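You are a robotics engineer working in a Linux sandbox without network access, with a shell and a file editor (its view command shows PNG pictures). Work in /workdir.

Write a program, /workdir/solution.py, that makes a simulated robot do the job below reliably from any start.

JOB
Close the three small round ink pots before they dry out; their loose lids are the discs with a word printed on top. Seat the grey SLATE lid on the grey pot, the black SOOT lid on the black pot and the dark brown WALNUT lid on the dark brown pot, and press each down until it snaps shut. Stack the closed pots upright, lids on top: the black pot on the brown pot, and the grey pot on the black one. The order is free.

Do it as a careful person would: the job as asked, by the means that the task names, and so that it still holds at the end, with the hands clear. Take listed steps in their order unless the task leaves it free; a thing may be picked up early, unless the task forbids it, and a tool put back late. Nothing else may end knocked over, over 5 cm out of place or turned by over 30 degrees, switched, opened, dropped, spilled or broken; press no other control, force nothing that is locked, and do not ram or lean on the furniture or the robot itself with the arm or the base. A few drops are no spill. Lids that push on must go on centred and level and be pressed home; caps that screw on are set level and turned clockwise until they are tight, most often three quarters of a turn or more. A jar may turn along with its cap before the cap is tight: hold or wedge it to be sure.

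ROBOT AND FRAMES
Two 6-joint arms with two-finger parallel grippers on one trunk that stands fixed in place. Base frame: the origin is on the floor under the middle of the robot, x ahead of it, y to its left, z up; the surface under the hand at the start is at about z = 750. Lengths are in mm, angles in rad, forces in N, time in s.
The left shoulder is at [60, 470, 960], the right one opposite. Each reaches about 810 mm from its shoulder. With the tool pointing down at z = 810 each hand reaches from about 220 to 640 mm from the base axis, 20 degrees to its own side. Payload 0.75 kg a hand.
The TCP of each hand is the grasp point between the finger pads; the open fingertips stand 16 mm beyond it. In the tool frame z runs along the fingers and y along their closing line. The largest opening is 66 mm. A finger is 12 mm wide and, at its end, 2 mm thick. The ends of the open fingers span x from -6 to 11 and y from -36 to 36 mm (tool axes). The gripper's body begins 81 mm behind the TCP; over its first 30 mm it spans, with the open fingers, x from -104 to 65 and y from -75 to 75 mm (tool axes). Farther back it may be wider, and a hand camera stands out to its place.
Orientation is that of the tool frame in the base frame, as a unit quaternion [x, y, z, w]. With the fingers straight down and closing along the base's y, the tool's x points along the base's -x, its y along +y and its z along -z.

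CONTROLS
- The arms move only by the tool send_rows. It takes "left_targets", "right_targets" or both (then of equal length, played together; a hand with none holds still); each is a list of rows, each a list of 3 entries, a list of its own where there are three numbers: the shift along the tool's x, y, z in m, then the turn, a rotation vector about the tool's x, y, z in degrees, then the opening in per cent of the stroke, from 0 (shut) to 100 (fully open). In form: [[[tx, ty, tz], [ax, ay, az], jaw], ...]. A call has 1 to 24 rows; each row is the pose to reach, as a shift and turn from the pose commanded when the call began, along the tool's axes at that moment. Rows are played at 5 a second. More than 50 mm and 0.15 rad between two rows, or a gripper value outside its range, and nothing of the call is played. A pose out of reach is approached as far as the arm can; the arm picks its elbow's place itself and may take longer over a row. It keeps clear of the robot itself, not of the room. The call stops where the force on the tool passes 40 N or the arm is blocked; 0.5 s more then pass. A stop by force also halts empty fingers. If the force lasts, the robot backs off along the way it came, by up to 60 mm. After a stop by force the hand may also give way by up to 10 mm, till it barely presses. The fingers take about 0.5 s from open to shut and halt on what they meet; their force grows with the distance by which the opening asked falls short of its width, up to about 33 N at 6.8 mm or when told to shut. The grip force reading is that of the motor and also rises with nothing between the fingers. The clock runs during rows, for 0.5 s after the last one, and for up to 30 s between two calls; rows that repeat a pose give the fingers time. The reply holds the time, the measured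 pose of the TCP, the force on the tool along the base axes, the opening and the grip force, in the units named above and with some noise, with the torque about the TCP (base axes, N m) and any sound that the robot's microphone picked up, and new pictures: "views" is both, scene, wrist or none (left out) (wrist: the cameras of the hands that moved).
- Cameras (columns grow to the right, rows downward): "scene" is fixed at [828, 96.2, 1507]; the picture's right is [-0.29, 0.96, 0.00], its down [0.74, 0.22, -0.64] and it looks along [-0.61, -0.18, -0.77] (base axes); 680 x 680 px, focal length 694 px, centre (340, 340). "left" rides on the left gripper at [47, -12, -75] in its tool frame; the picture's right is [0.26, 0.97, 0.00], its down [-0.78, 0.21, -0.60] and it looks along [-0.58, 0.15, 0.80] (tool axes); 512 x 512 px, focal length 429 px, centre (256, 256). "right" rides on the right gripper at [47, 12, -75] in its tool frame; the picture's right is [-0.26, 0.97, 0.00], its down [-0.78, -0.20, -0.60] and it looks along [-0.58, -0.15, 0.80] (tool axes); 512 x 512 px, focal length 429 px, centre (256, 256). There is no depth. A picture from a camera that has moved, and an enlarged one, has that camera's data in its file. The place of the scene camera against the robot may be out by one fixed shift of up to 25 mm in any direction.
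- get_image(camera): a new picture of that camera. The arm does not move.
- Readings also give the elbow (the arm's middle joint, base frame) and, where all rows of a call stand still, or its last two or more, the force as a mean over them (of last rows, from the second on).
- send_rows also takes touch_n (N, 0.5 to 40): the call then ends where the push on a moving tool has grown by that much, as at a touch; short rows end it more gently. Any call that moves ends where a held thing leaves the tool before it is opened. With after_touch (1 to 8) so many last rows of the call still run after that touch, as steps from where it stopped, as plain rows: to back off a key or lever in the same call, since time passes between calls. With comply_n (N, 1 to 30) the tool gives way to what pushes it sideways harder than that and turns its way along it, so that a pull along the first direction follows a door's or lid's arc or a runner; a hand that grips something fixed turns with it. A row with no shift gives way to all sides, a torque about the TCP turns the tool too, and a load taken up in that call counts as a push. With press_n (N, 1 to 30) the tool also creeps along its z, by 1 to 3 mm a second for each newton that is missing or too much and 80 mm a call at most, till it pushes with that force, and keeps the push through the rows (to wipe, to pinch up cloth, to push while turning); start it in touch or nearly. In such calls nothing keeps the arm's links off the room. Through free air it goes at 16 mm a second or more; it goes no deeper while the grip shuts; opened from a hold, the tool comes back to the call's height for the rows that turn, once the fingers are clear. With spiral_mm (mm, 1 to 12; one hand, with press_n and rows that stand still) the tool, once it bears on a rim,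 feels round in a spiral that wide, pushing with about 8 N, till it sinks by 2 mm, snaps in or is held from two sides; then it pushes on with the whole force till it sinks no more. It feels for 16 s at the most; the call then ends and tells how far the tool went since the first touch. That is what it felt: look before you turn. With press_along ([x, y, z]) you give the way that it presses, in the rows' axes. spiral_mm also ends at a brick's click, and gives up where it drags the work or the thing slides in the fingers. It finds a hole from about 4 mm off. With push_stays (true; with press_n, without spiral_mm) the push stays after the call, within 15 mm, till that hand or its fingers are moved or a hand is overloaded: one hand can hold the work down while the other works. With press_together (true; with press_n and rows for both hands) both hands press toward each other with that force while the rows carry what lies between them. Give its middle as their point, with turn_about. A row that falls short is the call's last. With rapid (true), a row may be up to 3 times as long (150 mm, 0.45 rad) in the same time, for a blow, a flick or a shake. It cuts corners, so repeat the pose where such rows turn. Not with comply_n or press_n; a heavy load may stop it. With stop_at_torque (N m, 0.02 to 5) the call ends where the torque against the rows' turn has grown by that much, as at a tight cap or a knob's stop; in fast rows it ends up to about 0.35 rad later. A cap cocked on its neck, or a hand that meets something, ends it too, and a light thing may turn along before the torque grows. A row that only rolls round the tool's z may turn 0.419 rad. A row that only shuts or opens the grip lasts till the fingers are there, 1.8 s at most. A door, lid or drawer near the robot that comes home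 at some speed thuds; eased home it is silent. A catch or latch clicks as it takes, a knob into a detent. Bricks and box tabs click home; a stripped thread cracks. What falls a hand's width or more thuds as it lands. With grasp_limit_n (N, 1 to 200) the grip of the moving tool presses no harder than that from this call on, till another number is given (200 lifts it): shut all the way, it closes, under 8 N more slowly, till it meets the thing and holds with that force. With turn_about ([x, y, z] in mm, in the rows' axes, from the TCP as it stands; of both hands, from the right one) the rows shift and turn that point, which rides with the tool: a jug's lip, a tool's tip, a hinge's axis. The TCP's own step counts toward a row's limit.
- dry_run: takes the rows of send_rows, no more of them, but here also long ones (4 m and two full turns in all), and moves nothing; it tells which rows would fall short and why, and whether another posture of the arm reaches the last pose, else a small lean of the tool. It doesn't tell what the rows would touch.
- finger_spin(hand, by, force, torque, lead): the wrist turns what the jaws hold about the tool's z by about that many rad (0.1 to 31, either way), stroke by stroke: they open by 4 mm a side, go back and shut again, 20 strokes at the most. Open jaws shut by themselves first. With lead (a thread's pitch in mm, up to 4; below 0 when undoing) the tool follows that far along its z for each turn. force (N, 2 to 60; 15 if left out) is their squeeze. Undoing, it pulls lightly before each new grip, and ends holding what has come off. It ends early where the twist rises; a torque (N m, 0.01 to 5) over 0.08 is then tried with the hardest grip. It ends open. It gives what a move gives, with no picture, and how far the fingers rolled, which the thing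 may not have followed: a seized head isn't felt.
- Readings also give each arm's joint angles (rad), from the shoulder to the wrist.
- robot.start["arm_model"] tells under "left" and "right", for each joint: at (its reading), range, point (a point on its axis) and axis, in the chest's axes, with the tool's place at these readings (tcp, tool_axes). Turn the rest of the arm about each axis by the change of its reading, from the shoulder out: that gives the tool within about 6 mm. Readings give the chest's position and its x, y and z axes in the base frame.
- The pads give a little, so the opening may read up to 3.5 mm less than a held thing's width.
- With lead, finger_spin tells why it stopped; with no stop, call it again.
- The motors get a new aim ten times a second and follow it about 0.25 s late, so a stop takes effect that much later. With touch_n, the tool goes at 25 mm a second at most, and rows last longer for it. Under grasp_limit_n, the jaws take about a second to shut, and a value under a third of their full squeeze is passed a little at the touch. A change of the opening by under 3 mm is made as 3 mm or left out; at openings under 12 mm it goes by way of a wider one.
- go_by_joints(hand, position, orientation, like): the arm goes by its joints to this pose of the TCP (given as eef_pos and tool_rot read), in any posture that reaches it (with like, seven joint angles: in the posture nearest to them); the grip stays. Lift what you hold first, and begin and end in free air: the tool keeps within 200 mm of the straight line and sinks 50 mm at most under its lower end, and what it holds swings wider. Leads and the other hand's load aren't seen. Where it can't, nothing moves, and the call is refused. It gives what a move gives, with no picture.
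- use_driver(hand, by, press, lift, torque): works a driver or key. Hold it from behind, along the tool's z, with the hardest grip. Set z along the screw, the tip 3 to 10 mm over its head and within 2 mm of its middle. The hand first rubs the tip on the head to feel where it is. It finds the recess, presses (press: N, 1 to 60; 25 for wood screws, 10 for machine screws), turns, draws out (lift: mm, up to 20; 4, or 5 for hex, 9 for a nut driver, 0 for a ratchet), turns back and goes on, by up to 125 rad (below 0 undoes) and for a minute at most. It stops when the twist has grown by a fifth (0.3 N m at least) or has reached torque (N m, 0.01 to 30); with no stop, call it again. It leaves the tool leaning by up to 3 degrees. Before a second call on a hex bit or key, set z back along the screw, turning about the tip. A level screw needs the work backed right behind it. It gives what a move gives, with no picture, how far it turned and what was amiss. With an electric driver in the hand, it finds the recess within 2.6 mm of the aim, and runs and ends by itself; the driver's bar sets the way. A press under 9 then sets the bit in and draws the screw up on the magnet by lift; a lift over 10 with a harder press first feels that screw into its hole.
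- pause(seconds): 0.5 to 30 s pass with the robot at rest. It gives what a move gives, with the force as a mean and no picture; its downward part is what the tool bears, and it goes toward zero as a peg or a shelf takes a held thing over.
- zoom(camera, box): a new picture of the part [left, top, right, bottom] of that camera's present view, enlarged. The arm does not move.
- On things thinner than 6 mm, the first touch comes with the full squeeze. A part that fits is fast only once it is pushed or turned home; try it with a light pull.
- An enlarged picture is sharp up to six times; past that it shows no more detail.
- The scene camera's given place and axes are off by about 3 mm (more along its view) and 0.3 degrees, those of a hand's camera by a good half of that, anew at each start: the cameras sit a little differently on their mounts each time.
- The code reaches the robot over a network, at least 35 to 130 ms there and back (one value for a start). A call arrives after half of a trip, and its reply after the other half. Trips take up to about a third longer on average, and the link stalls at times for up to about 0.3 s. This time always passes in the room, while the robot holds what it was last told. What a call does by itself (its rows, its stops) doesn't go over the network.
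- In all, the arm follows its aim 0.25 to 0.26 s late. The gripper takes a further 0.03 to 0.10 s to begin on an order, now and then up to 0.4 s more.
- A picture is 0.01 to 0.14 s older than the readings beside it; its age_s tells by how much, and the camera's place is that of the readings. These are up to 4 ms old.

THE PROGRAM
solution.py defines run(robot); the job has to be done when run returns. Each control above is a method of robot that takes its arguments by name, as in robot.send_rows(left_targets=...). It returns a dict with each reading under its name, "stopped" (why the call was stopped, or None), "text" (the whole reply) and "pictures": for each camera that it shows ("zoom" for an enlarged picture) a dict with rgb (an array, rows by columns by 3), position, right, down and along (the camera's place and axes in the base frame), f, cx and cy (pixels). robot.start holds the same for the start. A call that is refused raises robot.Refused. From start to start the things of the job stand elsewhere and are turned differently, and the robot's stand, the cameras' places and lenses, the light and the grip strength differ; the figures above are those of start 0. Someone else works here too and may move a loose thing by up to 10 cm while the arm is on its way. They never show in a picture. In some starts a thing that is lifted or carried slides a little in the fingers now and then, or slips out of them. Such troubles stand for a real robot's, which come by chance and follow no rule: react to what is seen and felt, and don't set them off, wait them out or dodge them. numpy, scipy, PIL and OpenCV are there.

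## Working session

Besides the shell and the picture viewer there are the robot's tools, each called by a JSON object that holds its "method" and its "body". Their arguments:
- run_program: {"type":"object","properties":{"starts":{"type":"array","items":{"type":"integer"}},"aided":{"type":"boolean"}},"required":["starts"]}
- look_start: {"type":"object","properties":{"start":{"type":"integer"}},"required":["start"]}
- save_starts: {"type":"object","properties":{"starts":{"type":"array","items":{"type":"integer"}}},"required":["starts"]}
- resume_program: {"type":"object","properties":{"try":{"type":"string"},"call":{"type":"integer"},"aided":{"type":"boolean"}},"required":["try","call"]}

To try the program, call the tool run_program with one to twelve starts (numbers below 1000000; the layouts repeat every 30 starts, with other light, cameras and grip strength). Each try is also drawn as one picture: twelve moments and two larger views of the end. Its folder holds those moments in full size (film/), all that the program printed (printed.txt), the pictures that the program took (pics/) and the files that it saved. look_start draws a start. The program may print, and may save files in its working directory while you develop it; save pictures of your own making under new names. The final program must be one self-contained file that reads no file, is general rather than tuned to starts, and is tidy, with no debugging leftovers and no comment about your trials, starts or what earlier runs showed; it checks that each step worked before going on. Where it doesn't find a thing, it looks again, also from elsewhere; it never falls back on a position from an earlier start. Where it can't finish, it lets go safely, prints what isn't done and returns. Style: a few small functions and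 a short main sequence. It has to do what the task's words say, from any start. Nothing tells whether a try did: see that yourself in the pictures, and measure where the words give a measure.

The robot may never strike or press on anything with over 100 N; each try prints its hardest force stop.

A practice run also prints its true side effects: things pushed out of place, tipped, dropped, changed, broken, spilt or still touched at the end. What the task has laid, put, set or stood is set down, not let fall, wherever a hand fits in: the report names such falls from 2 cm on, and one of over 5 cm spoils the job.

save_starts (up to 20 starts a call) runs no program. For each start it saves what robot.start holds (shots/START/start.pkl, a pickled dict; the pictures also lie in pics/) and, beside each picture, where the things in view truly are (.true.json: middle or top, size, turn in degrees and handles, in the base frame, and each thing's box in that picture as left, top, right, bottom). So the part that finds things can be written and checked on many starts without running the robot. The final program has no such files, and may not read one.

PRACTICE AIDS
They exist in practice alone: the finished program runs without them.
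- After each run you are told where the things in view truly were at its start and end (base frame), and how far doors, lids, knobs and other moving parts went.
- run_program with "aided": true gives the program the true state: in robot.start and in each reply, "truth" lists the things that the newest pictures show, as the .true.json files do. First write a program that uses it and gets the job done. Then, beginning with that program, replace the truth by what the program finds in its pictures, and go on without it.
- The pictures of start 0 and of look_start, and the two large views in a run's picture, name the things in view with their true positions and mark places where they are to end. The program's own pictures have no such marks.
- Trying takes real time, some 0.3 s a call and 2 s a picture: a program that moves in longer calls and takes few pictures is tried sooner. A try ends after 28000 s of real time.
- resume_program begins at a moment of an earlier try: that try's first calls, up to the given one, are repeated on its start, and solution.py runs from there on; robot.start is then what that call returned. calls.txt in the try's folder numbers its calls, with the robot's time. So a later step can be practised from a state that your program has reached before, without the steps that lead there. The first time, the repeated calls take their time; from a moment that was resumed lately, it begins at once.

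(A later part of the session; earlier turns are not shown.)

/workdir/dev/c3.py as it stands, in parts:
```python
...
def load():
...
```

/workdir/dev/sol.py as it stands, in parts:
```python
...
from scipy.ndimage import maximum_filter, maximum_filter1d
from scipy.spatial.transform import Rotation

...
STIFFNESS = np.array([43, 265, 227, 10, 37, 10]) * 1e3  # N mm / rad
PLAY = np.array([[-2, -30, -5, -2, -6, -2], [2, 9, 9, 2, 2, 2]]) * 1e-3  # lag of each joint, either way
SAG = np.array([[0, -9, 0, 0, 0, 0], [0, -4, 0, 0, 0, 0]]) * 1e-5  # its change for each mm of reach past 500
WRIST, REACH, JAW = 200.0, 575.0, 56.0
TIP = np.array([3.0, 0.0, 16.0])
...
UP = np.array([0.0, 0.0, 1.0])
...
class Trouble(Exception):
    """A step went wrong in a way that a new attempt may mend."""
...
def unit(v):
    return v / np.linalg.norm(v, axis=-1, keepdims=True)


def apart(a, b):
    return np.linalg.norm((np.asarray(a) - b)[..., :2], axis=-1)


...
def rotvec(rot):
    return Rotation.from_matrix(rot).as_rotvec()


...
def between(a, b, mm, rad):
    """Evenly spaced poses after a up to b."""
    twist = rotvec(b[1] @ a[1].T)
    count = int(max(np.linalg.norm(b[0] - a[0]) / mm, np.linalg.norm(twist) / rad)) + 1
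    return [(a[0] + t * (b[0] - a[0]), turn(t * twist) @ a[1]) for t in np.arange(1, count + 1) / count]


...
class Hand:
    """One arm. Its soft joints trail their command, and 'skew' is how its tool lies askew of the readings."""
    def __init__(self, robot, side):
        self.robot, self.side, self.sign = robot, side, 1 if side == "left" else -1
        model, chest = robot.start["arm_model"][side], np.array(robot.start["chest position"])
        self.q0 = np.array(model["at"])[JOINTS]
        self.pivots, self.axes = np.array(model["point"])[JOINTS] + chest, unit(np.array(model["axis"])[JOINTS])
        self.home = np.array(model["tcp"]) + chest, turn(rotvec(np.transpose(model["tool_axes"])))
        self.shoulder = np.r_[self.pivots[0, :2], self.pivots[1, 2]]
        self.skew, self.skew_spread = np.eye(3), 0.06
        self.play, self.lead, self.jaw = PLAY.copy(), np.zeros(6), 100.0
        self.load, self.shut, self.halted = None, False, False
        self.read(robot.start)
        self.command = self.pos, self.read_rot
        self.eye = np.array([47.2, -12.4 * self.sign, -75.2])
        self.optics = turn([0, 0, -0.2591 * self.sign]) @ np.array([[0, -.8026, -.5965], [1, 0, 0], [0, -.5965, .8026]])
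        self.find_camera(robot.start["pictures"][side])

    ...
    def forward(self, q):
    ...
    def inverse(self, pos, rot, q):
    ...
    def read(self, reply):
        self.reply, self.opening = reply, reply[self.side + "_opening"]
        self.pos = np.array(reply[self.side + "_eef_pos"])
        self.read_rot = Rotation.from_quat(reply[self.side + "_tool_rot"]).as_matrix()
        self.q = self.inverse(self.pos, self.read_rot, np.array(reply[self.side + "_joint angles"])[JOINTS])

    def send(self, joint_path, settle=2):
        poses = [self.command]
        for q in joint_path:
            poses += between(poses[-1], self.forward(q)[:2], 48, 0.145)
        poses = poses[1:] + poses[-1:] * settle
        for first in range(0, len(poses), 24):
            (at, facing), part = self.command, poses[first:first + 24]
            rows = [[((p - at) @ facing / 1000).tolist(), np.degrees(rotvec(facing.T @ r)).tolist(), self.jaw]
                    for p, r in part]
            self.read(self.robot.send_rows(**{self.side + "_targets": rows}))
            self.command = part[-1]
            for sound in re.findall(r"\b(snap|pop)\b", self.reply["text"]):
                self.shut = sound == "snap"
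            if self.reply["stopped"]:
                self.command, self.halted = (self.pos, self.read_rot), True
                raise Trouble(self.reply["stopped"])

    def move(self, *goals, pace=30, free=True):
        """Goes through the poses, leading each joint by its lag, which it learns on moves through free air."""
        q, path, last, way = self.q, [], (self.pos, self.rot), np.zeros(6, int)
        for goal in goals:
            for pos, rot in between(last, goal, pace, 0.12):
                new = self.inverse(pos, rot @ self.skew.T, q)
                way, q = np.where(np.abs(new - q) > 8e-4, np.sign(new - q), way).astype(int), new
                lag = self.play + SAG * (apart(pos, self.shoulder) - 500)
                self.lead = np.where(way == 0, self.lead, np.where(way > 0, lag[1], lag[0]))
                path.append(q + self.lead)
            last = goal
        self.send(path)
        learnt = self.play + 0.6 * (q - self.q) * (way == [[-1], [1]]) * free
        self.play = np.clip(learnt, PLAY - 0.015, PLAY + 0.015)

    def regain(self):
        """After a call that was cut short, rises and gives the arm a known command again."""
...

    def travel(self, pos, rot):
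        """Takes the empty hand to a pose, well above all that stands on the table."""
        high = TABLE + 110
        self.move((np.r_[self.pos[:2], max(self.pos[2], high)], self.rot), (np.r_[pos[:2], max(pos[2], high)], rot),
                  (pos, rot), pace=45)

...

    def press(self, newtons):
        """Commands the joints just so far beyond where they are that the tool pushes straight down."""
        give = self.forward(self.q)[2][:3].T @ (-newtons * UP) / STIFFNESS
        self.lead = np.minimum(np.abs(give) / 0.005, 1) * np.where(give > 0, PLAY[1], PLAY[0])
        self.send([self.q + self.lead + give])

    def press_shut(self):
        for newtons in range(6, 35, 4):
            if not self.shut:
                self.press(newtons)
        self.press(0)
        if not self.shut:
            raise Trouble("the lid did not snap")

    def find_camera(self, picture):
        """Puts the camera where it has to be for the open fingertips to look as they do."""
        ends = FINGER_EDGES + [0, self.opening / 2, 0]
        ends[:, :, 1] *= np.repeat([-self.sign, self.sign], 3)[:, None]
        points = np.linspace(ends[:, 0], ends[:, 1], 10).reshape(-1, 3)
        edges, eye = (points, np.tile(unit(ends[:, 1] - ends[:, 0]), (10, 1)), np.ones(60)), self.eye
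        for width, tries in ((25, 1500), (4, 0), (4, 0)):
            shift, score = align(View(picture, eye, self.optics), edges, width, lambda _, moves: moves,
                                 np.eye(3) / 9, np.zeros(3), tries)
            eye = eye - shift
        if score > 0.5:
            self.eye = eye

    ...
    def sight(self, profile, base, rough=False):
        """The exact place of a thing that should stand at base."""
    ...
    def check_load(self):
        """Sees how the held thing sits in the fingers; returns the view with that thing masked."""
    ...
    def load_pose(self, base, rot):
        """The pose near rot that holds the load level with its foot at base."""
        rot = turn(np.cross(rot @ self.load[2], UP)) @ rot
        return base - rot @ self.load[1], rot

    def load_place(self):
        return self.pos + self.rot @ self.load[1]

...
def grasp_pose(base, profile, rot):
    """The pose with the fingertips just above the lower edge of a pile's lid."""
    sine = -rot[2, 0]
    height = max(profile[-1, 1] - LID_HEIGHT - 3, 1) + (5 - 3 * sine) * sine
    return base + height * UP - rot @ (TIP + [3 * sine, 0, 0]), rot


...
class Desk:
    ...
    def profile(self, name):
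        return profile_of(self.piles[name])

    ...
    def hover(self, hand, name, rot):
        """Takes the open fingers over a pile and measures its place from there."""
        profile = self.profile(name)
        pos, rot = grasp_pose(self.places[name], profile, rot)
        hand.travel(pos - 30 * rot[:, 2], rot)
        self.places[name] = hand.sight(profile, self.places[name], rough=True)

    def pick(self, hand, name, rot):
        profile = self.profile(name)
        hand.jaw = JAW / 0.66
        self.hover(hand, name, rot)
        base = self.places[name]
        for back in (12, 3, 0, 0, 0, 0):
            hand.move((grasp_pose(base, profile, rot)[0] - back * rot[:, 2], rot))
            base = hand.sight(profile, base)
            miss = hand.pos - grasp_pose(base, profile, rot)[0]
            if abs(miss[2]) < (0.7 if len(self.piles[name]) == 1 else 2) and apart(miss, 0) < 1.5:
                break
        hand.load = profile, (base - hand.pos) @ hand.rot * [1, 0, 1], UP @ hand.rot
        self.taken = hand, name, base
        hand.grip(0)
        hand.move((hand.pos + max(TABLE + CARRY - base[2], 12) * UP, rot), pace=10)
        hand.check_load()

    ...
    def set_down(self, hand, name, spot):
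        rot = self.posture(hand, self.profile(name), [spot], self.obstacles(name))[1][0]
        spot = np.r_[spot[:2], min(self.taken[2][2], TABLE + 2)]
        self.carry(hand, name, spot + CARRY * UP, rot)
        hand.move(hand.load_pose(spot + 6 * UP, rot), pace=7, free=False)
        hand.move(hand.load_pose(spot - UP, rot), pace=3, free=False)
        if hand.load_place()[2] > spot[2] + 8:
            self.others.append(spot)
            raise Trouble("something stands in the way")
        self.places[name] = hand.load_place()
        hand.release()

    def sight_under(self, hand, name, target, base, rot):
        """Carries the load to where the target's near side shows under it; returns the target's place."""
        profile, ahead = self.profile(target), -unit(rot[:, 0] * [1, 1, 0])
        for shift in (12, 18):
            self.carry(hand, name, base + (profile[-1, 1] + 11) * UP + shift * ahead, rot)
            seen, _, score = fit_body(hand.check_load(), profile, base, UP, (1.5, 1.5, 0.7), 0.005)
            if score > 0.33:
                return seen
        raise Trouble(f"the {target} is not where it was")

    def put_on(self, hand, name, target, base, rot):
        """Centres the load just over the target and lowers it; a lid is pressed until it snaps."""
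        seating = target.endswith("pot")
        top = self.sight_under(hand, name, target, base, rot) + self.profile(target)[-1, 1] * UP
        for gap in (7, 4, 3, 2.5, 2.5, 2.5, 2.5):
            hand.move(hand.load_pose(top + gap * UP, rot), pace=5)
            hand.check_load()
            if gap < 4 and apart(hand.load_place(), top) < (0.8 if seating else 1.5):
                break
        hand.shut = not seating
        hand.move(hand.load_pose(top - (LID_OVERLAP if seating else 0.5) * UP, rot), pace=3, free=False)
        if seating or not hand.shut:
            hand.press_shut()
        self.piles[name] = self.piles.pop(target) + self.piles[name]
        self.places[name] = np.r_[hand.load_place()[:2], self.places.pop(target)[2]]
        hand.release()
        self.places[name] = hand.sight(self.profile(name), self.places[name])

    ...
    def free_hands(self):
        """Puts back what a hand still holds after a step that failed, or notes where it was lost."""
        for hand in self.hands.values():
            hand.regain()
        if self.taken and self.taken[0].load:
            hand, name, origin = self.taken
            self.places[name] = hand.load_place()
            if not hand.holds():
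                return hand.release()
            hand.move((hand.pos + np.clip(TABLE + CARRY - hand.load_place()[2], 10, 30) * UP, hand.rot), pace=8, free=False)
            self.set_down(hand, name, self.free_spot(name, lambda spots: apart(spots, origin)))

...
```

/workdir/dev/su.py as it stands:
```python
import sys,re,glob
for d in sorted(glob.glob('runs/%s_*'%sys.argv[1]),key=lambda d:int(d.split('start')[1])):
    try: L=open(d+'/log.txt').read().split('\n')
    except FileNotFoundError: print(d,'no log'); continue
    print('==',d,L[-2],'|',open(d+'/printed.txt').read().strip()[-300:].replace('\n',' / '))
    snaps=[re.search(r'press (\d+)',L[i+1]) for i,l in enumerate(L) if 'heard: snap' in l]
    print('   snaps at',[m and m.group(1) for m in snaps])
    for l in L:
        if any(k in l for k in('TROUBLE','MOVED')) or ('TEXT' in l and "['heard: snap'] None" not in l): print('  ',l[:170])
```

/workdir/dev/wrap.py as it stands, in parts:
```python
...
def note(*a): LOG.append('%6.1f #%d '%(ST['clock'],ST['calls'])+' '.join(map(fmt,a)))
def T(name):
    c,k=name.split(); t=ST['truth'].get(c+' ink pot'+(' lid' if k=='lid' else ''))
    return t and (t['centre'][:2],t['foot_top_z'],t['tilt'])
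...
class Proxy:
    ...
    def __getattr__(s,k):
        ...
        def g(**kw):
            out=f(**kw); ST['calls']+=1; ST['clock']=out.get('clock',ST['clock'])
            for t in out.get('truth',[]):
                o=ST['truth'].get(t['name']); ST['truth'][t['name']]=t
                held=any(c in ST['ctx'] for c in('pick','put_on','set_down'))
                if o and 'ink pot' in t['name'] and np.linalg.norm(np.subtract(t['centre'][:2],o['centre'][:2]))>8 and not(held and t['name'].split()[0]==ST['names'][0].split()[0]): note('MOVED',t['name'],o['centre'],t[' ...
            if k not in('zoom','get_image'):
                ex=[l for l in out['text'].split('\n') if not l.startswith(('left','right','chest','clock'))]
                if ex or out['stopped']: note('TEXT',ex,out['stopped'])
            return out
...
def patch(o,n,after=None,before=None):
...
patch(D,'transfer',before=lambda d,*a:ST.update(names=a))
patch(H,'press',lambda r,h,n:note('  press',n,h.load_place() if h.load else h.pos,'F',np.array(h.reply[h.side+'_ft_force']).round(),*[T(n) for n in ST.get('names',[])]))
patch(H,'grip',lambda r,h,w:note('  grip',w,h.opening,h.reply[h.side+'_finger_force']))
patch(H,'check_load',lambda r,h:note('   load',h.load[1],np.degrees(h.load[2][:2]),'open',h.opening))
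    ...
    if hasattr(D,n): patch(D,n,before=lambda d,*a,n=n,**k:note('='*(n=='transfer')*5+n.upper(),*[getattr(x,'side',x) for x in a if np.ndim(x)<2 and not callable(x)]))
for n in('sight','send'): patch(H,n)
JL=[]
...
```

```bash
cd /workdir; sed -i "s/('left','right','chest','clock')/('left','right','chest','clock','stops so')/" dev/wrap.py; sed -i "s/    for l in L:/    for l in [l for l in L if any(k in l for k in('TROUBLE','MOVED','TEXT')) and 'stops so far' not in l][:14]:/" dev/su.py; grep -v 'stops so far' runs/015_start6/log.txt | awk -F'#' '{split($2,a," "); if (a[1]>=76 && a[1]<=104) print}' | grep -v ' load ' | cut -c7-200
```

```text
 #76   move right [415.1 -12.2 800.4] err [1.8 0.8 2.7] q5 1.22 F [4. 6. 6.] open 65.90
 #77    fit sight h18 [412.6 -12.5 746.7] d [-0.2 -0.8  0.6] tilt [-0.1 -0.1] score 0.49
 #77 PICK right soot lid
 #77 HOVER right soot lid
 #78   move right [311.4 -41.6 795.4] err [ 0.2 -1.8  0.3] q5 0.93 F [-0. -2.  4.] open 56.00
 #79    fit sight h7 [307.4 -42.  747.9] d [ 1.1  0.7 -0.2] tilt [0.6 0.5] score 0.63
 #80   move right [308.9 -39.9 777.2] err [3.  3.2 1.9] q5 0.89 F [-3. -5.  4.] open 56.00
 #81    fit sight h7 [307.2 -42.  747.8] d [-0.6 -0.4 -0.1] tilt [0.2 0.5] score 0.62
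 #82   move right [308.5 -39.7 768.1] err [ 1.2 -0.2  1.7] q5 0.90 F [ -8. -16.   3.] open 56.00
 #83    fit sight h7 [307.2 -41.9 747.1] d [-0.1 -0.1 -0.6] tilt [-0.6 -0.4] score 0.58
 #84   move right [308.3 -39.9 764.5] err [-0.7 -0.5 -0.3] q5 0.87 F [3. 4. 8.] open 55.80
 #85    fit sight h7 [307.2 -42.1 747.3] d [ 0.2 -0.   0.1] tilt [-0.2 -0.4] score 0.56
 #86   grip 0 43.00 24.80
 #87   move right [306.7 -40.2 798.8] err [-0.9 -0.2  0. ] q5 0.92 F [-0. -2. -9.] open 43.00
 #88    fit check_load h7 [305.  -42.  782.7] d [-0.1 -0.2  0.8] tilt [-0.1 -0.1] score 0.76
 #88 PUT_ON right soot lid soot pot [412.5 -12.6 746.7]
 #88 SIGHT_UNDER right soot lid soot pot [412.5 -12.6 746.7]
 #88 CARRY right soot lid [419.9  -3.1 775.7]
 #89   move right [334.6 -30.7 798.1] err [-0.5  0.2  0.7] q5 0.98 F [-12. -19.   2.] open 43.00 ([336.0, -40.0], [785.0, 792.0], 1) ([414.0, -20.0], [750.0, 768.0], 0)
 #90   move right [363.4 -21.  798.1] err [-0.2  0.2 -0. ] q5 1.06 F [-14. -20.   2.] open 43.00 ([365.0, -30.0], [784.0, 792.0], 1) ([414.0, -20.0], [750.0, 768.0], 0)
 #91   move right [392.1 -11.3 798.1] err [-0.5  0.4 -0.3] q5 1.14 F [-16. -22.   1.] open 43.00 ([393.0, -20.0], [784.0, 791.0], 1) ([414.0, -20.0], [750.0, 768.0], 0)
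 #92   move right [420.9  -1.6 791.8] err [-1.9  1.7 -0.5] q5 1.24 F [-21. -26.   2.] open 43.00 ([420.0, -9.0], [777.0, 785.0], 1) ([414.0, -20.0], [750.0, 768.0], 0)
 #93    fit check_load h7 [417.9  -1.4 775.3] d [-0.1 -0.   0.1] tilt [0.2 0.1] score 0.77
 #93    fit sight_under h18 [411.8 -12.7 746.9] d [-0.7 -0.1  0.2] tilt [ 0.  -0.1] score 0.63
 #94   move right [412.9 -11.2 787.9] err [ 0.5  0.7 -0.5] q5 1.17 F [19. 26. -7.] open 43.00 ([414.0, -19.0], [773.0, 781.0], 1) ([414.0, -20.0], [750.0, 768.0], 0)
 #95    fit check_load h7 [412.3 -11.9 771.4] d [ 0.  0. -0.] tilt [-0.  -0.1] score 0.74
 #96   move right [412.9 -11.2 785. ] err [-1.8 -2.8 -4.4] q5 1.16 F [-17. -23.   4.] open 43.00 ([412.0, -23.0], [767.0, 774.0], 1) ([413.0, -21.0], [750.0, 768.0], 0)
 #97    fit check_load h7 [410.9 -14.6 763.4] d [ 1.   1.  -1.1] tilt [1.4 2.7] score 0.68
 #98   move right [411.6 -13.  785.1] err [0.9 2.7 3.1] q5 1.08 F [18. 25. -6.] open 43.00 ([414.0, -19.0], [770.0, 785.0], 8) ([414.0, -19.0], [750.0, 768.0], 0)
 #99    fit check_load h7 [411.8 -10.9 772.3] d [-0.9 -1.   1.3] tilt [-3.5 -6.1] score 0.74
 #100   move right [413.5 -10.5 783.1] err [-0.1  0.9  1.4] q5 1.31 F [-20. -27.   4.] open 43.00 ([414.0, -19.0], [771.0, 779.0], 1) ([414.0, -19.0], [750.0, 768.0], 0)
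 #101    fit check_load h7 [411.7 -11.7 768.8] d [-0.  0. -0.] tilt [-0.  -0.2] score 0.75
 #102   move right [413.5 -10.5 783.2] err [-1.4 -2.2 -3.1] q5 1.32 F [ 9. 10.  6.] open 43.00 ([412.0, -22.0], [767.0, 775.0], 1) ([414.0, -19.0], [750.0, 768.0], 0)
 #103    fit check_load h7 [410.9 -14.8 764.4] d [ 0.5  0.3 -0. ] tilt [2.8 1.5] score 0.73
 #104   move right [412.2 -11.  783.3] err [0.4 1.3 0.2] q5 1.23 F [21. 28. -6.] open 43.00 ([414.0, -19.0], [763.0, 783.0], 13) ([414.0, -19.0], [750.0, 768.0], 0)
```

```bash
cd /workdir; python3 - <<'E'
s=open('dev/sol.py').read()
def rep(a,b):
    global s
    assert s.count(a)==1,(s.count(a),a)
    s=s.replace(a,b)
def block(a,b,new):
    global s
    i=s.index(a); j=s.index(b,i) if b else len(s)
    s=s[:i]+new+s[j:]
rep('''SAG = np.array([[0, -9, 0, 0, 0, 0], [0, -4, 0, 0, 0, 0]]) * 1e-5  # its change for each mm of reach past 500
''','''SAG = np.array([0, -6, 0, 0, 0, 0]) * 1e-5  # its change for each mm of reach past 500
DOWNWARD = np.array([[-1, 0, 0, -1, -1, -1], [1, 1, 1, 1, 0, 1]])  # bounds on the joints' steps in a descent
''')
rep('from scipy.spatial','from scipy.optimize import lsq_linear\nfrom scipy.spatial')
rep('''        self.play, self.lead, self.jaw = PLAY.copy(), np.zeros(6), 100.0
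        self.load, self.shut, self.halted = None, False, False
''','''        self.play, self.lead, self.way = PLAY.copy(), np.zeros(6), np.zeros(6)
        self.jaw, self.load, self.shut = 100.0, None, False
''')
rep('''self.command, self.halted = (self.pos, self.read_rot), True''','''self.command, self.lead, self.way = (self.pos, self.read_rot), np.zeros(6), np.zeros(6)''')
block('    def move(','    def travel(','''    def follow(self, joint_path, free):
        """Leads each joint along the path by its lag, which it learns on moves through free air."""
        q, commands = self.q, []
        for new in joint_path:
            way, q = np.where(np.abs(new - q) > 8e-4, np.sign(new - q), self.way), new
            self.lead = np.where(way == self.way, self.lead, np.where(way > 0, self.play[1], self.play[0]))
            self.way = way
            commands.append(q + self.lead + SAG * (apart(self.forward(q)[0], self.shoulder) - 500))
        self.send(commands)
        if free:
            self.lead = self.lead + q - self.q
            learnt = self.play + 0.35 * (self.lead - self.play) * (self.way == [[-1], [1]])
            self.play = np.clip(learnt, PLAY - 0.015, PLAY + 0.015)

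    def move(self, *goals, pace=30, free=True):
        path = [self.q]
        for start, goal in zip([(self.pos, self.rot), *goals], goals):
            for pos, rot in between(start, goal, pace, 0.12):
                path.append(self.inverse(pos, rot @ self.skew.T, path[-1]))
        self.follow(path[1:], free)

    def lower(self, pos, rot, free=True):
        """A short, exact step down: none of the big joints turns back, so their lag stays as it is."""
        weights = np.array([1, 1, 1, 60, 60, 60])
        miss = weights * np.r_[pos - self.pos, rotvec(rot @ self.rot.T)]
        step = lsq_linear(weights[:, None] * self.forward(self.q)[2], miss, DOWNWARD, method="bvls").x
        self.follow([self.q + step / 2, self.q + step], free)

    def slope(self, gap):
        """The way to the point, gap above a goal, from which the goal is best approached."""
        return gap * UP + 0.5 * max(gap - 3, 0) * unit((self.pos - self.shoulder) * [1, 1, 0])

''')
block('    def press(','    def find_camera(','''    def press_shut(self):
        """Commands the joints ever farther beyond the lid, so that it is pushed straight down, until it snaps."""
        rest, give = self.inverse(*self.command, self.q), -self.forward(self.q)[2][2] / STIFFNESS
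        for newtons in range(4, 37, 4):
            self.check_load()
            if self.shut or (self.rot @ self.load[2])[2] < np.cos(0.17):
                break
            self.send([rest + newtons * give])
        self.send([rest])
        if not self.shut:
            raise Trouble("the lid did not snap")

''')
block('        for back in (12, 3','        hand.load = profile, (base - hand.pos)','''        for gap in (14, 8, 3, 0, 0):
            (hand.move if gap > 10 else hand.lower)(grasp_pose(base, profile, rot)[0] + hand.slope(gap), rot)
            base = hand.sight(profile, base)
            if hand.pos[2] < grasp_pose(base, profile, rot)[0][2] + 0.7:
                break
''')
rep("(hand.move if gap > 10 else hand.lower)(grasp_pose(base, profile, rot)[0] + hand.slope(gap), rot)","hand.lower(grasp_pose(base, profile, rot)[0] + hand.slope(gap), rot)")
rep('''        hand.travel(pos - 30 * rot[:, 2], rot)
''','''        hand.travel(pos + 30 * UP + 6 * unit((pos - hand.shoulder) * [1, 1, 0]), rot)
''')
rep('''        hand.move(hand.load_pose(spot + 6 * UP, rot), pace=7, free=False)
        hand.move(hand.load_pose(spot - UP, rot), pace=3, free=False)
        if hand.load_place()[2] > spot[2] + 8:
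            self.others.append(spot)
            raise Trouble("something stands in the way")
''','''        for gap in (20, 10, 4, -0.5):
            hand.lower(*hand.load_pose(spot + gap * UP, rot), free=gap > 0)
            if hand.load_place()[2] > spot[2] + gap + 7:
                self.others.append(spot)
                raise Trouble("something stands in the way")
''')
rep('(profile[-1, 1] + 11) * UP + shift','(profile[-1, 1] + 14) * UP + shift')
rep('for shift in (12, 18)','for shift in (11, 18)')
block('        for gap in (7, 4','        if seating or not','''        for gap in (10, 6, 3, 2, 1):
            hand.lower(*hand.load_pose(top + hand.slope(gap), rot))
            hand.check_load()
            if gap < 4 and apart(hand.load_place(), top) < 1:
                break
        if apart(hand.load_place(), top) > 3:
            raise Trouble(f"the {name} is not centred")
        hand.shut = not seating
        hand.lower(*hand.load_pose(top - (3 if seating else 0.5) * UP, rot), free=False)
''')
rep('''        for hand in self.hands.values():
            hand.regain()
''','')
open('dev/sol.py','w').write(s)

s=open('dev/wrap.py').read()
block("patch(H,'press'","patch(H,'grip'","""patch(H,'lower',lambda r,h,p,R,**k:note('  lower',h.side,p,'err',h.pos-p,'rot',np.degrees(sol.rotvec(h.rot@R.T)),'F',np.array(h.reply[h.side+'_ft_force']).round(),*[T(n) for n in ST.get('names',[]) if 'put_on' in ST['ctx']]))
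patch(H,'press_shut')
patch(H,'send',lambda r,h,*a,**k:note('  press',h.load_place(),'F',np.array(h.reply[h.side+'_ft_force']).round(),*[T(n) for n in ST.get('names',[])]) if ST['ctx'][-1:]==['press_shut'] else 0)
""")
rep("for n in('sight','send'): patch(H,n)","patch(H,'sight')")
open('dev/wrap.py','w').write(s)
E
cat > dev/su.py <<'E'
import sys,re,glob,numpy as np
for d in sorted(glob.glob('runs/%s_*'%sys.argv[1]),key=lambda d:int(d.split('start')[1])):
    try: L=open(d+'/log.txt').read().split('\n')
    except FileNotFoundError: print(d,'no log'); continue
    snaps=[]; n=0
    for l in L:
        if 'PUT_ON' in l: n=0
        if 'heard: snap' in l: snaps.append(n*4+4)
        if '  press' in l: n+=1
    F=max(np.linalg.norm(np.array(m.split(),float)) for m in re.findall(r'F \[([^\]]*)\]','\n'.join(L)))
    print('==',d[5:],L[-2].strip(),'snaps',snaps,'maxF %.0f'%F,'|',open(d+'/printed.txt').read().strip().split('\n')[-1][:80])
    for l in [l for l in L if any(k in l for k in('TROUBLE','MOVED')) or ('TEXT' in l and "['heard: snap'] None" not in l)][:10]: print('  ',l[:170])
E
```

```text
(no output)
```

{"method": "run_program", "body": {"starts": [6], "aided": true}}

```text
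start 6: the program ran to its end; ended at 939 s after 788 calls; force stops 0; side effects: none; picture: runs/016_start6/film.png
truly, at the start (base frame, mm): walnut ink pot middle [437.0, 85.0, 758.0], turned -78.0 degrees; soot ink pot middle [414.0, -20.0, 759.0], turned 10.0 degrees; slate ink pot middle [378.0, -175.0, 757.0], turned 100.0 degrees; walnut ink pot lid middle [310.0, 90.0, 753.0], turned -90.0 degrees; soot ink pot lid middle [310.0, -50.0, 753.0], turned -90.0 degrees; chipboard card middle [545.0, 245.0, 750.0], turned -87.0 degrees; album tie middle [593.0, 131.0, 752.0]; slate ink pot lid middle [310.0, -190.0, 753.0], turned -90.0 degrees; album tie middle [612.0, 123.0, 752.0]; journal card middle [585.0, 29.0, 766.0], turned 114.0 degrees; red album page middle [594.0, 13.0, 766.0], turned to 180.5 degrees (shut 0.0, open 180.0); album cover middle [592.0, 13.0, 756.0], turned to 180.5 degrees (shut 0.0, open 180.0); washi tape roll middle [360.0, -310.0, 757.0], turned -90.0 degrees; chipboard tag middle [535.0, 380.0, 750.0], turned -2.0 degrees; chipboard card middle [640.0, 250.0, 750.0], turned -94.0 degrees; chipboard tag middle [645.0, 380.0, 750.0], turned 3.0 degrees
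truly, at the end (base frame, mm): walnut ink pot middle [436.0, 85.0, 758.0], turned -78.0 degrees; soot ink pot middle [413.0, -19.0, 759.0], turned 8.0 degrees; slate ink pot middle [342.0, -33.0, 757.0], turned 124.0 degrees; walnut ink pot lid middle [436.0, 85.0, 764.0], turned -79.0 degrees; soot ink pot lid middle [413.0, -19.0, 766.0], turned -97.0 degrees; washi tape roll middle [360.0, -310.0, 757.0], turned -90.0 degrees; chipboard tag middle [535.0, 380.0, 750.0], turned -2.0 degrees; rubber stamp middle [525.0, -575.0, 764.0], turned -84.0 degrees; chipboard card middle [545.0, 245.0, 750.0], turned -87.0 degrees; rubber stamp middle [585.0, -572.0, 764.0], turned -95.0 degrees; chipboard tag middle [645.0, 380.0, 750.0], turned 3.0 degrees; album tie middle [609.0, -257.0, 753.0]; album tie middle [628.0, -280.0, 753.0]
truly, parts that move: red album page turns from 0 (shut) to 180 (open) degrees: 180.5 at the start, 180.5 to 180.5 on the way, 180.5 at the end; album cover turns from 0 (shut) to 180 (open) degrees: 180.5 at the start, 180.5 to 180.5 on the way, 180.5 at the end; striped album page turns from 0 (shut) to 180 (open) degrees: -0 at the start, -0 to -0 on the way, -0 at the end; olive album page turns from 0 (shut) to 180 (open) degrees: -0 at the start, -0 to -0 on the way, -0 at the end; brown album page turns from 0 (shut) to 180 (open) degrees: -0 at the start, -0 to -0 on the way, -0 at the end
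Trouble: the lid did not snap
Trouble: something stands in the way
Trouble: something stands in the way
Trouble: something stands in the way
Not done: the slate lid is not on the slate pot.
Not done: the soot lid is not on the walnut lid.
Not done: the slate lid is not on the soot lid.
The finished stack was not seen.
```

```bash
cd /workdir; python3 dev/su.py 016; grep -v ' load ' runs/016_start6/log.txt | awk -F'#' '{split($2,a," "); if (a[1]>=16 && a[1]<=50) print}' | grep -v 'fit' | cut -c7-200; grep -B16 -m1 TROUBLE runs/016_start6/log.txt | grep -v ' load ' | cut -c7-200
```

```text
== 016_start6 938.9 #788 END cpu 226.57 snaps [4, 8] maxF 33 | The finished stack was not seen.
    205.1 #167 TROUBLE in press_shut : the lid did not snap
    217.2 #175 TROUBLE in set_down : something stands in the way
    228.3 #182 TROUBLE in set_down : something stands in the way
    242.7 #191 TROUBLE in set_down : something stands in the way
 #16   move left [315.1  78.9 798.1] err [ 1.7  2.8 -1. ] q5 0.95 F [ 2. -2.  5.] open 56.00
 #18   lower left [314.5  79.8 780.5] err [-1.3  0.9 -1.9] rot [0.1 0.  0.4] F [-4.  5.  3.]
 #20   lower left [312.2  82.6 774.7] err [ 0.4 -1.   1.6] rot [-0.  -0.1  0. ] F [ 2. -3.  6.]
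 #22   lower left [311.   84.7 769.8] err [-0.5  0.  -0.9] rot [-0.1 -0.  -0.1] F [ 1. -4.  6.]
 #24   lower left [311.   84.8 766.8] err [-0.8  0.2  0.1] rot [-0.1 -0.  -0.1] F [ 1. -1.  6.]
 #26   grip 0 43.00 24.90
 #27   move left [310.   85.1 798.7] err [ 1.1  1.5 -1.1] q5 0.95 F [-0. -0. -7.] open 43.00
 #28 PUT_ON left walnut lid walnut pot [436.6  82.9 749.1]
 #28 SIGHT_UNDER left walnut lid walnut pot [436.6  82.9 749.1]
 #28 CARRY left walnut lid [444.2  75.1 778.7]
 #29   move left [344.9  83.4 798.9] err [ 0.2 -0.4  1.8] q5 1.00 F [-10.  12.   2.] open 43.00 ([345.0, 87.0], [784.0, 791.0], 1) ([437.0, 85.0], [750.0, 766.0], 0)
 #30   move left [378.6  80.1 798.9] err [ 0.1  0.  -0.3] q5 1.07 F [-10.  11.   2.] open 43.00 ([378.0, 84.0], [782.0, 789.0], 0) ([437.0, 85.0], [750.0, 766.0], 0)
 #31   move left [412.2  76.7 798.9] err [ 1.6 -1.   0.5] q5 1.14 F [ 2. -3.  3.] open 43.00 ([413.0, 80.0], [782.0, 790.0], 1) ([437.0, 85.0], [750.0, 766.0], 0)
 #32   move left [445.9  73.3 795.6] err [ 0.3  0.3 -0.2] q5 1.22 F [-17.  16.   1.] open 43.00 ([445.0, 77.0], [778.0, 786.0], 1) ([437.0, 85.0], [750.0, 766.0], 0)
 #34   lower left [440.7  79.  791.4] err [ 2.2 -2.8  0.2] rot [0.4 1.  0.1] F [ 3. -3.  4.] ([441.0, 80.0], [775.0, 782.0], 1) ([437.0, 85.0], [750.0, 766.0], 0)
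 #36   lower left [439.3  80.4 787.4] err [ 0.5  1.2 -1.4] rot [1.5 1.5 0.1] F [ 4. -4.  3.] ([439.0, 85.0], [769.0, 777.0], 1) ([437.0, 85.0], [750.0, 766.0], 0)
 #38   lower left [438.3  81.5 784.4] err [ 0.6  1.1 -0.6] rot [1.6 1.6 0.1] F [ 4. -4.  4.] ([438.0, 86.0], [766.0, 775.0], 2) ([437.0, 85.0], [750.0, 766.0], 0)
 #40   lower left [438.2  81.5 783.5] err [ 0.5  0.2 -1. ] rot [ 1.3  1.4 -0.1] F [ 5. -5.  3.] ([437.0, 85.0], [765.0, 774.0], 1) ([437.0, 85.0], [750.0, 766.0], 0)
 #42   lower left [438.2  81.5 778.4] err [-0.8 -0.6  0.2] rot [ 1.2  1.2 -0.2] F [ 7. -6.  4.] ([436.0, 85.0], [762.0, 770.0], 1) ([436.0, 85.0], [750.0, 766.0], 0)
 #44 TEXT ['heard: snap'] None
 #44   press [436.1  82.8 760.5] F [ 3. -2.  6.] ([436.0, 85.0], [761.0, 768.0], 0) ([436.0, 85.0], [750.0, 766.0], 0)
 #46   press [436.3  82.7 759.6] F [ 4. -3.  4.] ([435.0, 85.0], [761.0, 768.0], 0) ([435.0, 85.0], [750.0, 766.0], 0)
 #47   grip 56.00 56.00 0.00
 #48   move left [436.9  81.4 812.2] err [ 0.7 -2.6  0.4] q5 1.25 F [ 8. -8. -7.] open 56.00 ([436.0, 85.0], [761.0, 768.0], 0) ([436.0, 85.0], [750.0, 766.0], 0)
 #49 FREE_HANDS
 #49 =====TRANSFER soot lid soot pot
 #49 FIND soot lid soot pot
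 #49  posture left cost 0.44 lean 11.46 swing [0. 0.] rho [580. 609.]
 #49  posture right cost 0.01 lean -0.00 swing [0. 0.] rho [487. 572.]
 #50   move left [300. 430. 980.] err [ 1.4 -1.4 -2.3] q5 1.28 F [12. -3.  0.] open 56.00
 #50 INSPECT right soot lid
 #50 SCAN right [311.2 -53.  749. ] 130.00
 #157    fit check_load h7 [ 376.  -168.6  756.7] d [ 0.   0.  -0.1] tilt [4.4 2.1] score 0.68
 #158   press [ 375.6 -169.   756.5] F [ 8.  8. 17.] ([376.0, -176.0], [759.0, 766.0], 0) ([376.0, -176.0], [750.0, 764.0], 0)
 #159    fit check_load h7 [ 375.6 -169.   756.7] d [-0.  -0.   0.2] tilt [4.6 2.4] score 0.67
 #160   press [ 375.  -169.6  756.2] F [ 8.  7. 19.] ([376.0, -176.0], [759.0, 766.0], 0) ([376.0, -176.0], [750.0, 764.0], 0)
 #161    fit check_load h7 [ 375.2 -169.5  756.5] d [0.1 0.1 0.3] tilt [4.5 2. ] score 0.68
 #162   press [ 374.5 -169.8  755.6] F [ 7.  7. 22.] ([375.0, -176.0], [759.0, 766.0], 0) ([375.0, -176.0], [750.0, 764.0], 0)
 #163    fit check_load h7 [ 374.7 -169.6  756.8] d [0.2 0.2 1.2] tilt [4.4 2. ] score 0.70
 #164   press [ 371.4 -172.7  751.3] F [ 7.  6. 21.] ([373.0, -178.0], [759.0, 766.0], 0) ([373.0, -178.0], [750.0, 764.0], 0)
 #165    fit check_load h7 [ 373.  -170.9  755.5] d [1.7 1.7 4.2] tilt [2.  2.8] score 0.65
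 #166   press [ 372.7 -171.2  755.2] F [13. 12. 25.] ([373.0, -178.0], [759.0, 766.0], 0) ([373.0, -178.0], [750.0, 764.0], 0)
 #167   press [ 374.1 -170.2  756.6] F [-8. -6.  1.] ([374.0, -177.0], [760.0, 767.0], 0) ([374.0, -177.0], [751.0, 765.0], 0)
 #167 TROUBLE in press_shut : the lid did not snap
```

```bash
cd /workdir; grep -v ' load ' runs/016_start6/log.txt | awk -F'#' '{split($2,a," "); if (a[1]>=136 && a[1]<=156) print}' | grep -v 'check_load' | cut -c7-200;  grep -v ' load ' runs/016_start6/log.txt | awk -F'#' '{split($2,a," "); if (a[1]>=168 && a[1]<=175) print}' | grep -v 'check_load' | cut -c7-200; grep -c . runs/016_start6/calls.txt; sed -n '146,151p' runs/016_start6/calls.txt | cut -c1-300
```

```text
 #136   move right [ 386.6 -159.9  791.7] err [0.7 0.4 1.9] q5 0.85 F [-14. -13.   2.] open 40.60 ([387.0, -167.0], [778.0, 786.0], 1) ([378.0, -175.0], [750.0, 764.0], 0)
 #137    fit sight_under h14 [ 377.  -168.9  747.6] d [-0.  -0.3  0.2] tilt [0. 0.] score 0.56
 #138   lower right [ 380.9 -165.2  787.9] err [-0.7  0.8 -1. ] rot [-0.8  0.9 -0.3] F [4. 3. 5.] ([380.0, -172.0], [772.0, 779.0], 0) ([378.0, -175.0], [750.0, 764.0], 0)
 #140   lower right [ 379.5 -166.6  783.9] err [0.4 1.9 0.8] rot [-0.7  0.6 -0.1] F [4. 3. 6.] ([379.0, -173.0], [770.0, 777.0], 0) ([378.0, -175.0], [750.0, 764.0], 0)
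 #142   lower right [ 378.4 -167.6  780.9] err [-0.4 -1.4 -2. ] rot [-0.4  0.6  0.4] F [3. 4. 4.] ([378.0, -176.0], [764.0, 771.0], 1) ([378.0, -175.0], [750.0, 764.0], 0)
 #144   lower right [ 378.3 -167.7  780.1] err [-0.3 -0.9 -2. ] rot [-0.5  0.1  0.2] F [2. 2. 5.] ([378.0, -176.0], [763.0, 771.0], 1) ([378.0, -175.0], [750.0, 764.0], 0)
 #146   lower right [ 378.4 -167.7  779. ] err [-0.5 -0.6 -1.2] rot [-0.4  0.  -0. ] F [ 1. -1.  3.] ([378.0, -176.0], [763.0, 770.0], 1) ([378.0, -175.0], [750.0, 764.0], 0)
 #148   lower right [ 378.3 -167.7  775. ] err [-0.3  1.3  1.8] rot [ 0.2  0.1 -0.1] F [-1. -0.  6.] ([378.0, -174.0], [761.0, 769.0], 1) ([378.0, -174.0], [750.0, 764.0], 0)
 #150   press [ 376.4 -167.8  758.8] F [2. 2. 7.] ([378.0, -174.0], [760.0, 768.0], 1) ([378.0, -174.0], [750.0, 764.0], 0)
 #152   press [ 376.8 -167.8  758.5] F [ 2.  5. 10.] ([377.0, -174.0], [759.0, 767.0], 1) ([378.0, -174.0], [750.0, 764.0], 0)
 #154   press [ 376.7 -168.1  758. ] F [ 3.  5. 11.] ([377.0, -175.0], [759.0, 767.0], 1) ([378.0, -174.0], [750.0, 764.0], 0)
 #156   press [ 376.  -168.7  756.7] F [ 6.  6. 14.] ([377.0, -175.0], [759.0, 766.0], 0) ([377.0, -175.0], [750.0, 764.0], 0)
 #168   move right [ 373.2 -171.1  792.6] err [-1.1 -0.3 -1.2] q5 0.83 F [ -2.  -1. -10.] open 39.80
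 #168 SET_DOWN right slate lid [ 310.9 -116.4  750. ]
 #168  posture right cost 0.00 lean -0.00 swing [0.] rho [434.]
 #168 CARRY right slate lid [ 310.9 -116.4  780.3]
 #169   move right [ 351.2 -153.9  792.5] err [0.4 0.7 1.5] q5 0.75 F [13. 13. -7.] open 39.80
 #170   move right [ 330.6 -136.   792.5] err [0.1 0.2 0.2] q5 0.75 F [4. 3. 5.] open 39.80
 #171   move right [ 310.  -118.   790.8] err [-0.6 -0.8 -1.4] q5 0.74 F [ -7. -12.   3.] open 39.80
 #172   lower right [ 310.  -118.   778.8] err [1.5 3.  2. ] rot [ 0.5 -0.6  0.2] F [-5. -8.  5.]
 #173   lower right [ 310.  -118.   768.8] err [-1.7 -0.3  0.6] rot [0.2 0.  0.3] F [2. 4. 5.]
 #174   lower right [ 310.  -118.   762.8] err [-0.7 -0.5  3.6] rot [ 0.2 -0.2 -0.2] F [-4. -5. 14.]
 #175   lower right [ 310.  -118.   758.3] err [1.8 2.4 7.6] rot [ 1.  -0.8 -0.2] F [ -9. -10.  25.]
 #175 TROUBLE in set_down : something stands in the way
 #175 FREE_HANDS
788
146 188.1 s send_rows
147 188.2 s zoom
148 189.8 s send_rows
149 189.9 s zoom
150 191.3 s send_rows
151 191.5 s zoom
```

```bash
cd /workdir; cat > solution.py <<'E'
def run(robot):
    print('START', [l for l in robot.start['text'].split('\n') if not l.startswith(('left','right','chest'))], list(robot.start))
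    for t in robot.start.get('truth', []):
        if 'slate' in t['name']: print(t)
E
sed -n '152,158p' runs/016_start6/calls.txt | tr '\n' ';'
```

```text
152 192.8 s send_rows;153 192.9 s zoom;154 194.5 s send_rows;155 194.6 s zoom;156 196.0 s send_rows;157 196.1 s zoom;158 197.7 s send_rows;
```

{"method": "resume_program", "body": {"try": "016_start6", "call": 153, "aided": true}}

```text
start 6: the program ran to its end; ended at 193 s after 0 calls; force stops 0; side effects: ink pot/cap is still touched; picture: runs/017_start6/film.png
truly, at the start (base frame, mm): walnut ink pot middle [437.0, 85.0, 758.0], turned -78.0 degrees; soot ink pot middle [414.0, -20.0, 759.0], turned 10.0 degrees; slate ink pot middle [378.0, -175.0, 757.0], turned 100.0 degrees; walnut ink pot lid middle [310.0, 90.0, 753.0], turned -90.0 degrees; soot ink pot lid middle [310.0, -50.0, 753.0], turned -90.0 degrees; chipboard card middle [545.0, 245.0, 750.0], turned -87.0 degrees; album tie middle [593.0, 131.0, 752.0]; slate ink pot lid middle [310.0, -190.0, 753.0], turned -90.0 degrees; album tie middle [612.0, 123.0, 752.0]; journal card middle [585.0, 29.0, 766.0], turned 114.0 degrees; red album page middle [594.0, 13.0, 766.0], turned to 180.5 degrees (shut 0.0, open 180.0); album cover middle [592.0, 13.0, 756.0], turned to 180.5 degrees (shut 0.0, open 180.0); washi tape roll middle [360.0, -310.0, 757.0], turned -90.0 degrees; chipboard tag middle [535.0, 380.0, 750.0], turned -2.0 degrees; chipboard card middle [640.0, 250.0, 750.0], turned -94.0 degrees; chipboard tag middle [645.0, 380.0, 750.0], turned 3.0 degrees
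truly, at the end (base frame, mm): walnut ink pot middle [436.0, 85.0, 758.0], turned -78.0 degrees; soot ink pot middle [413.0, -19.0, 759.0], turned 8.0 degrees; slate ink pot middle [378.0, -174.0, 757.0], turned 100.0 degrees; walnut ink pot lid middle [436.0, 85.0, 764.0], turned -79.0 degrees; soot ink pot lid middle [413.0, -19.0, 766.0], turned -97.0 degrees; slate ink pot lid middle [377.0, -174.0, 763.0], turned -96.0 degrees; washi tape roll middle [360.0, -310.0, 757.0], turned -90.0 degrees; album tie middle [609.0, -257.0, 753.0]; album tie middle [628.0, -280.0, 753.0]; paper bag album middle [656.0, -130.0, 767.0], turned -66.0 degrees; striped album page middle [660.0, -133.0, 782.0], turned to -0.0 degrees (shut 0.0, open 180.0); album cover middle [592.0, 13.0, 756.0], turned to 180.5 degrees (shut 0.0, open 180.0); red album page middle [594.0, 13.0, 766.0], turned to 180.5 degrees (shut 0.0, open 180.0); journal card middle [585.0, 29.0, 766.0], turned 114.0 degrees; grid craft mat middle [659.0, -279.0, 751.0], turned -90.0 degrees; floral pull-out card middle [704.0, -212.0, 785.0], turned -66.0 degrees
truly, parts that move: red album page turns from 0 (shut) to 180 (open) degrees: 180.5 at the start, 180.5 to 180.5 on the way, 180.5 at the end; album cover turns from 0 (shut) to 180 (open) degrees: 180.5 at the start, 180.5 to 180.5 on the way, 180.5 at the end; olive album page turns from 0 (shut) to 180 (open) degrees: -0 at the start, -0 to -0 on the way, -0 at the end; striped album page turns from 0 (shut) to 180 (open) degrees: -0 at the start, -0 to -0 on the way, -0 at the end; brown album page turns from 0 (shut) to 180 (open) degrees: -0 at the start, -0 to -0 on the way, -0 at the end
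START ['1.44 times; it has an f, cx and cy of its own'] ['stopped', 'text', 'clock', 'left_eef_pos', 'left_tool_rot', 'left_ft_force', 'left_moment', 'left_opening', 'left_finger_force', 'left_joint angles', 'left_elbow', 'right_eef_pos', 'right_tool_rot', 'right_ft_force', 'right_moment', 'right_opening', 'right_finger_force', 'right_joint angles', 'right_elbow', 'chest position', 'chest axes', '1.44 times; it has an f, cx and cy of its own', 'truth', 'pictures', 'arm_model']
{'name': 'slate ink pot', 'centre': [378.0, -174.0, 757.0], 'size': [41.0, 41.0, 14.0], 'yaw': 100.0, 'tilt': 0, 'foot_top_z': [750.0, 764.0]}
{'name': 'slate ink pot lid', 'centre': [377.0, -174.0, 763.0], 'size': [42.0, 42.0, 7.0], 'yaw': -96.0, 'tilt': 1, 'foot_top_z': [759.0, 767.0]}
```

```bash
cd /workdir; cat > solution.py <<'E'
def run(robot):
    print('START', [l for l in robot.start['text'].split('\n') if not l.startswith(('left','right','chest'))])
    r = robot.zoom(camera='right', box=[100, 100, 400, 400])
    print(repr(r['text']), list(r))
    r = robot.pause(seconds=1)
    print([l for l in r['text'].split('\n') if not l.startswith(('left','right','chest'))])
E
```

```text
(no output)
```

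{"method": "resume_program", "body": {"try": "016_start6", "call": 155}}

```text
start 6: the program ran to its end; ended at 196 s after 2 calls; force stops 0; side effects: ink pot/cap is still touched; picture: runs/018_start6/film.png
truly, at the start (base frame, mm): walnut ink pot middle [437.0, 85.0, 758.0], turned -78.0 degrees; soot ink pot middle [414.0, -20.0, 759.0], turned 10.0 degrees; slate ink pot middle [378.0, -175.0, 757.0], turned 100.0 degrees; walnut ink pot lid middle [310.0, 90.0, 753.0], turned -90.0 degrees; soot ink pot lid middle [310.0, -50.0, 753.0], turned -90.0 degrees; chipboard card middle [545.0, 245.0, 750.0], turned -87.0 degrees; album tie middle [593.0, 131.0, 752.0]; slate ink pot lid middle [310.0, -190.0, 753.0], turned -90.0 degrees; album tie middle [612.0, 123.0, 752.0]; journal card middle [585.0, 29.0, 766.0], turned 114.0 degrees; red album page middle [594.0, 13.0, 766.0], turned to 180.5 degrees (shut 0.0, open 180.0); album cover middle [592.0, 13.0, 756.0], turned to 180.5 degrees (shut 0.0, open 180.0); washi tape roll middle [360.0, -310.0, 757.0], turned -90.0 degrees; chipboard tag middle [535.0, 380.0, 750.0], turned -2.0 degrees; chipboard card middle [640.0, 250.0, 750.0], turned -94.0 degrees; chipboard tag middle [645.0, 380.0, 750.0], turned 3.0 degrees
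truly, at the end (base frame, mm): walnut ink pot middle [436.0, 85.0, 758.0], turned -78.0 degrees; soot ink pot middle [413.0, -19.0, 759.0], turned 8.0 degrees; slate ink pot middle [377.0, -175.0, 757.0], turned 100.0 degrees; walnut ink pot lid middle [436.0, 85.0, 764.0], turned -79.0 degrees; soot ink pot lid middle [413.0, -19.0, 766.0], turned -97.0 degrees; slate ink pot lid middle [377.0, -175.0, 762.0], turned -96.0 degrees; washi tape roll middle [360.0, -310.0, 757.0], turned -90.0 degrees; album tie middle [609.0, -257.0, 753.0]; album tie middle [628.0, -280.0, 753.0]; paper bag album middle [656.0, -130.0, 767.0], turned -66.0 degrees; striped album page middle [660.0, -133.0, 782.0], turned to -0.0 degrees (shut 0.0, open 180.0); red album page middle [594.0, 13.0, 766.0], turned to 180.5 degrees (shut 0.0, open 180.0); journal card middle [585.0, 29.0, 766.0], turned 114.0 degrees; grid craft mat middle [659.0, -279.0, 751.0], turned -90.0 degrees; colored pencil middle [335.0, 634.0, 753.0], turned -117.0 degrees; floral pull-out card middle [704.0, -212.0, 785.0], turned -66.0 degrees
truly, parts that move: red album page turns from 0 (shut) to 180 (open) degrees: 180.5 at the start, 180.5 to 180.5 on the way, 180.5 at the end; album cover turns from 0 (shut) to 180 (open) degrees: 180.5 at the start, 180.5 to 180.5 on the way, 180.5 at the end; striped album page turns from 0 (shut) to 180 (open) degrees: -0 at the start, -0 to -0 on the way, -0 at the end
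START ['1.44 times; it has an f, cx and cy of its own']
'1.71 times; it has an f, cx and cy of its own' ['stopped', 'text', '1.71 times; it has an f, cx and cy of its own', 'pictures']
['clock: 196.4']
```

```bash
cd /workdir; cat > dev/exp4.py <<'E'
import numpy as np, pickle, sol
def show(tag,r):
    print(tag,[l for l in r['text'].split('\n') if not l.startswith(('left','right','chest'))],r.get('right_eef_pos'),r.get('right_ft_force'),[(t['centre'],t['tilt'],t['foot_top_z']) for t in r.get('truth',[]) if t['name']=='slate ink pot lid'])
def main(robot):
    sol.Hand.find_camera=lambda *a:0
    robot.start['pictures']['right']=None
    h=sol.Hand(robot,'right')
    JL={r['call']:r for r in pickle.load(open('/workdir/runs/016_start6/joints.pkl','rb'))}
    h.command=h.forward(JL[150]['path'][-1])[:2]
    show('start',robot.start)
    for i in range(2): show('pause',robot.pause(seconds=1))
    for c in (152,154,156):
        h.send(list(JL[c]['path']),settle=8); show(c,h.reply)
        show('pause',robot.pause(seconds=1))
E
cat > solution.py <<'E'
import sys
sys.path.insert(0,'/workdir/dev')
import exp4
def run(robot):
    exp4.main(robot)
E
```

```text
(no output)
```

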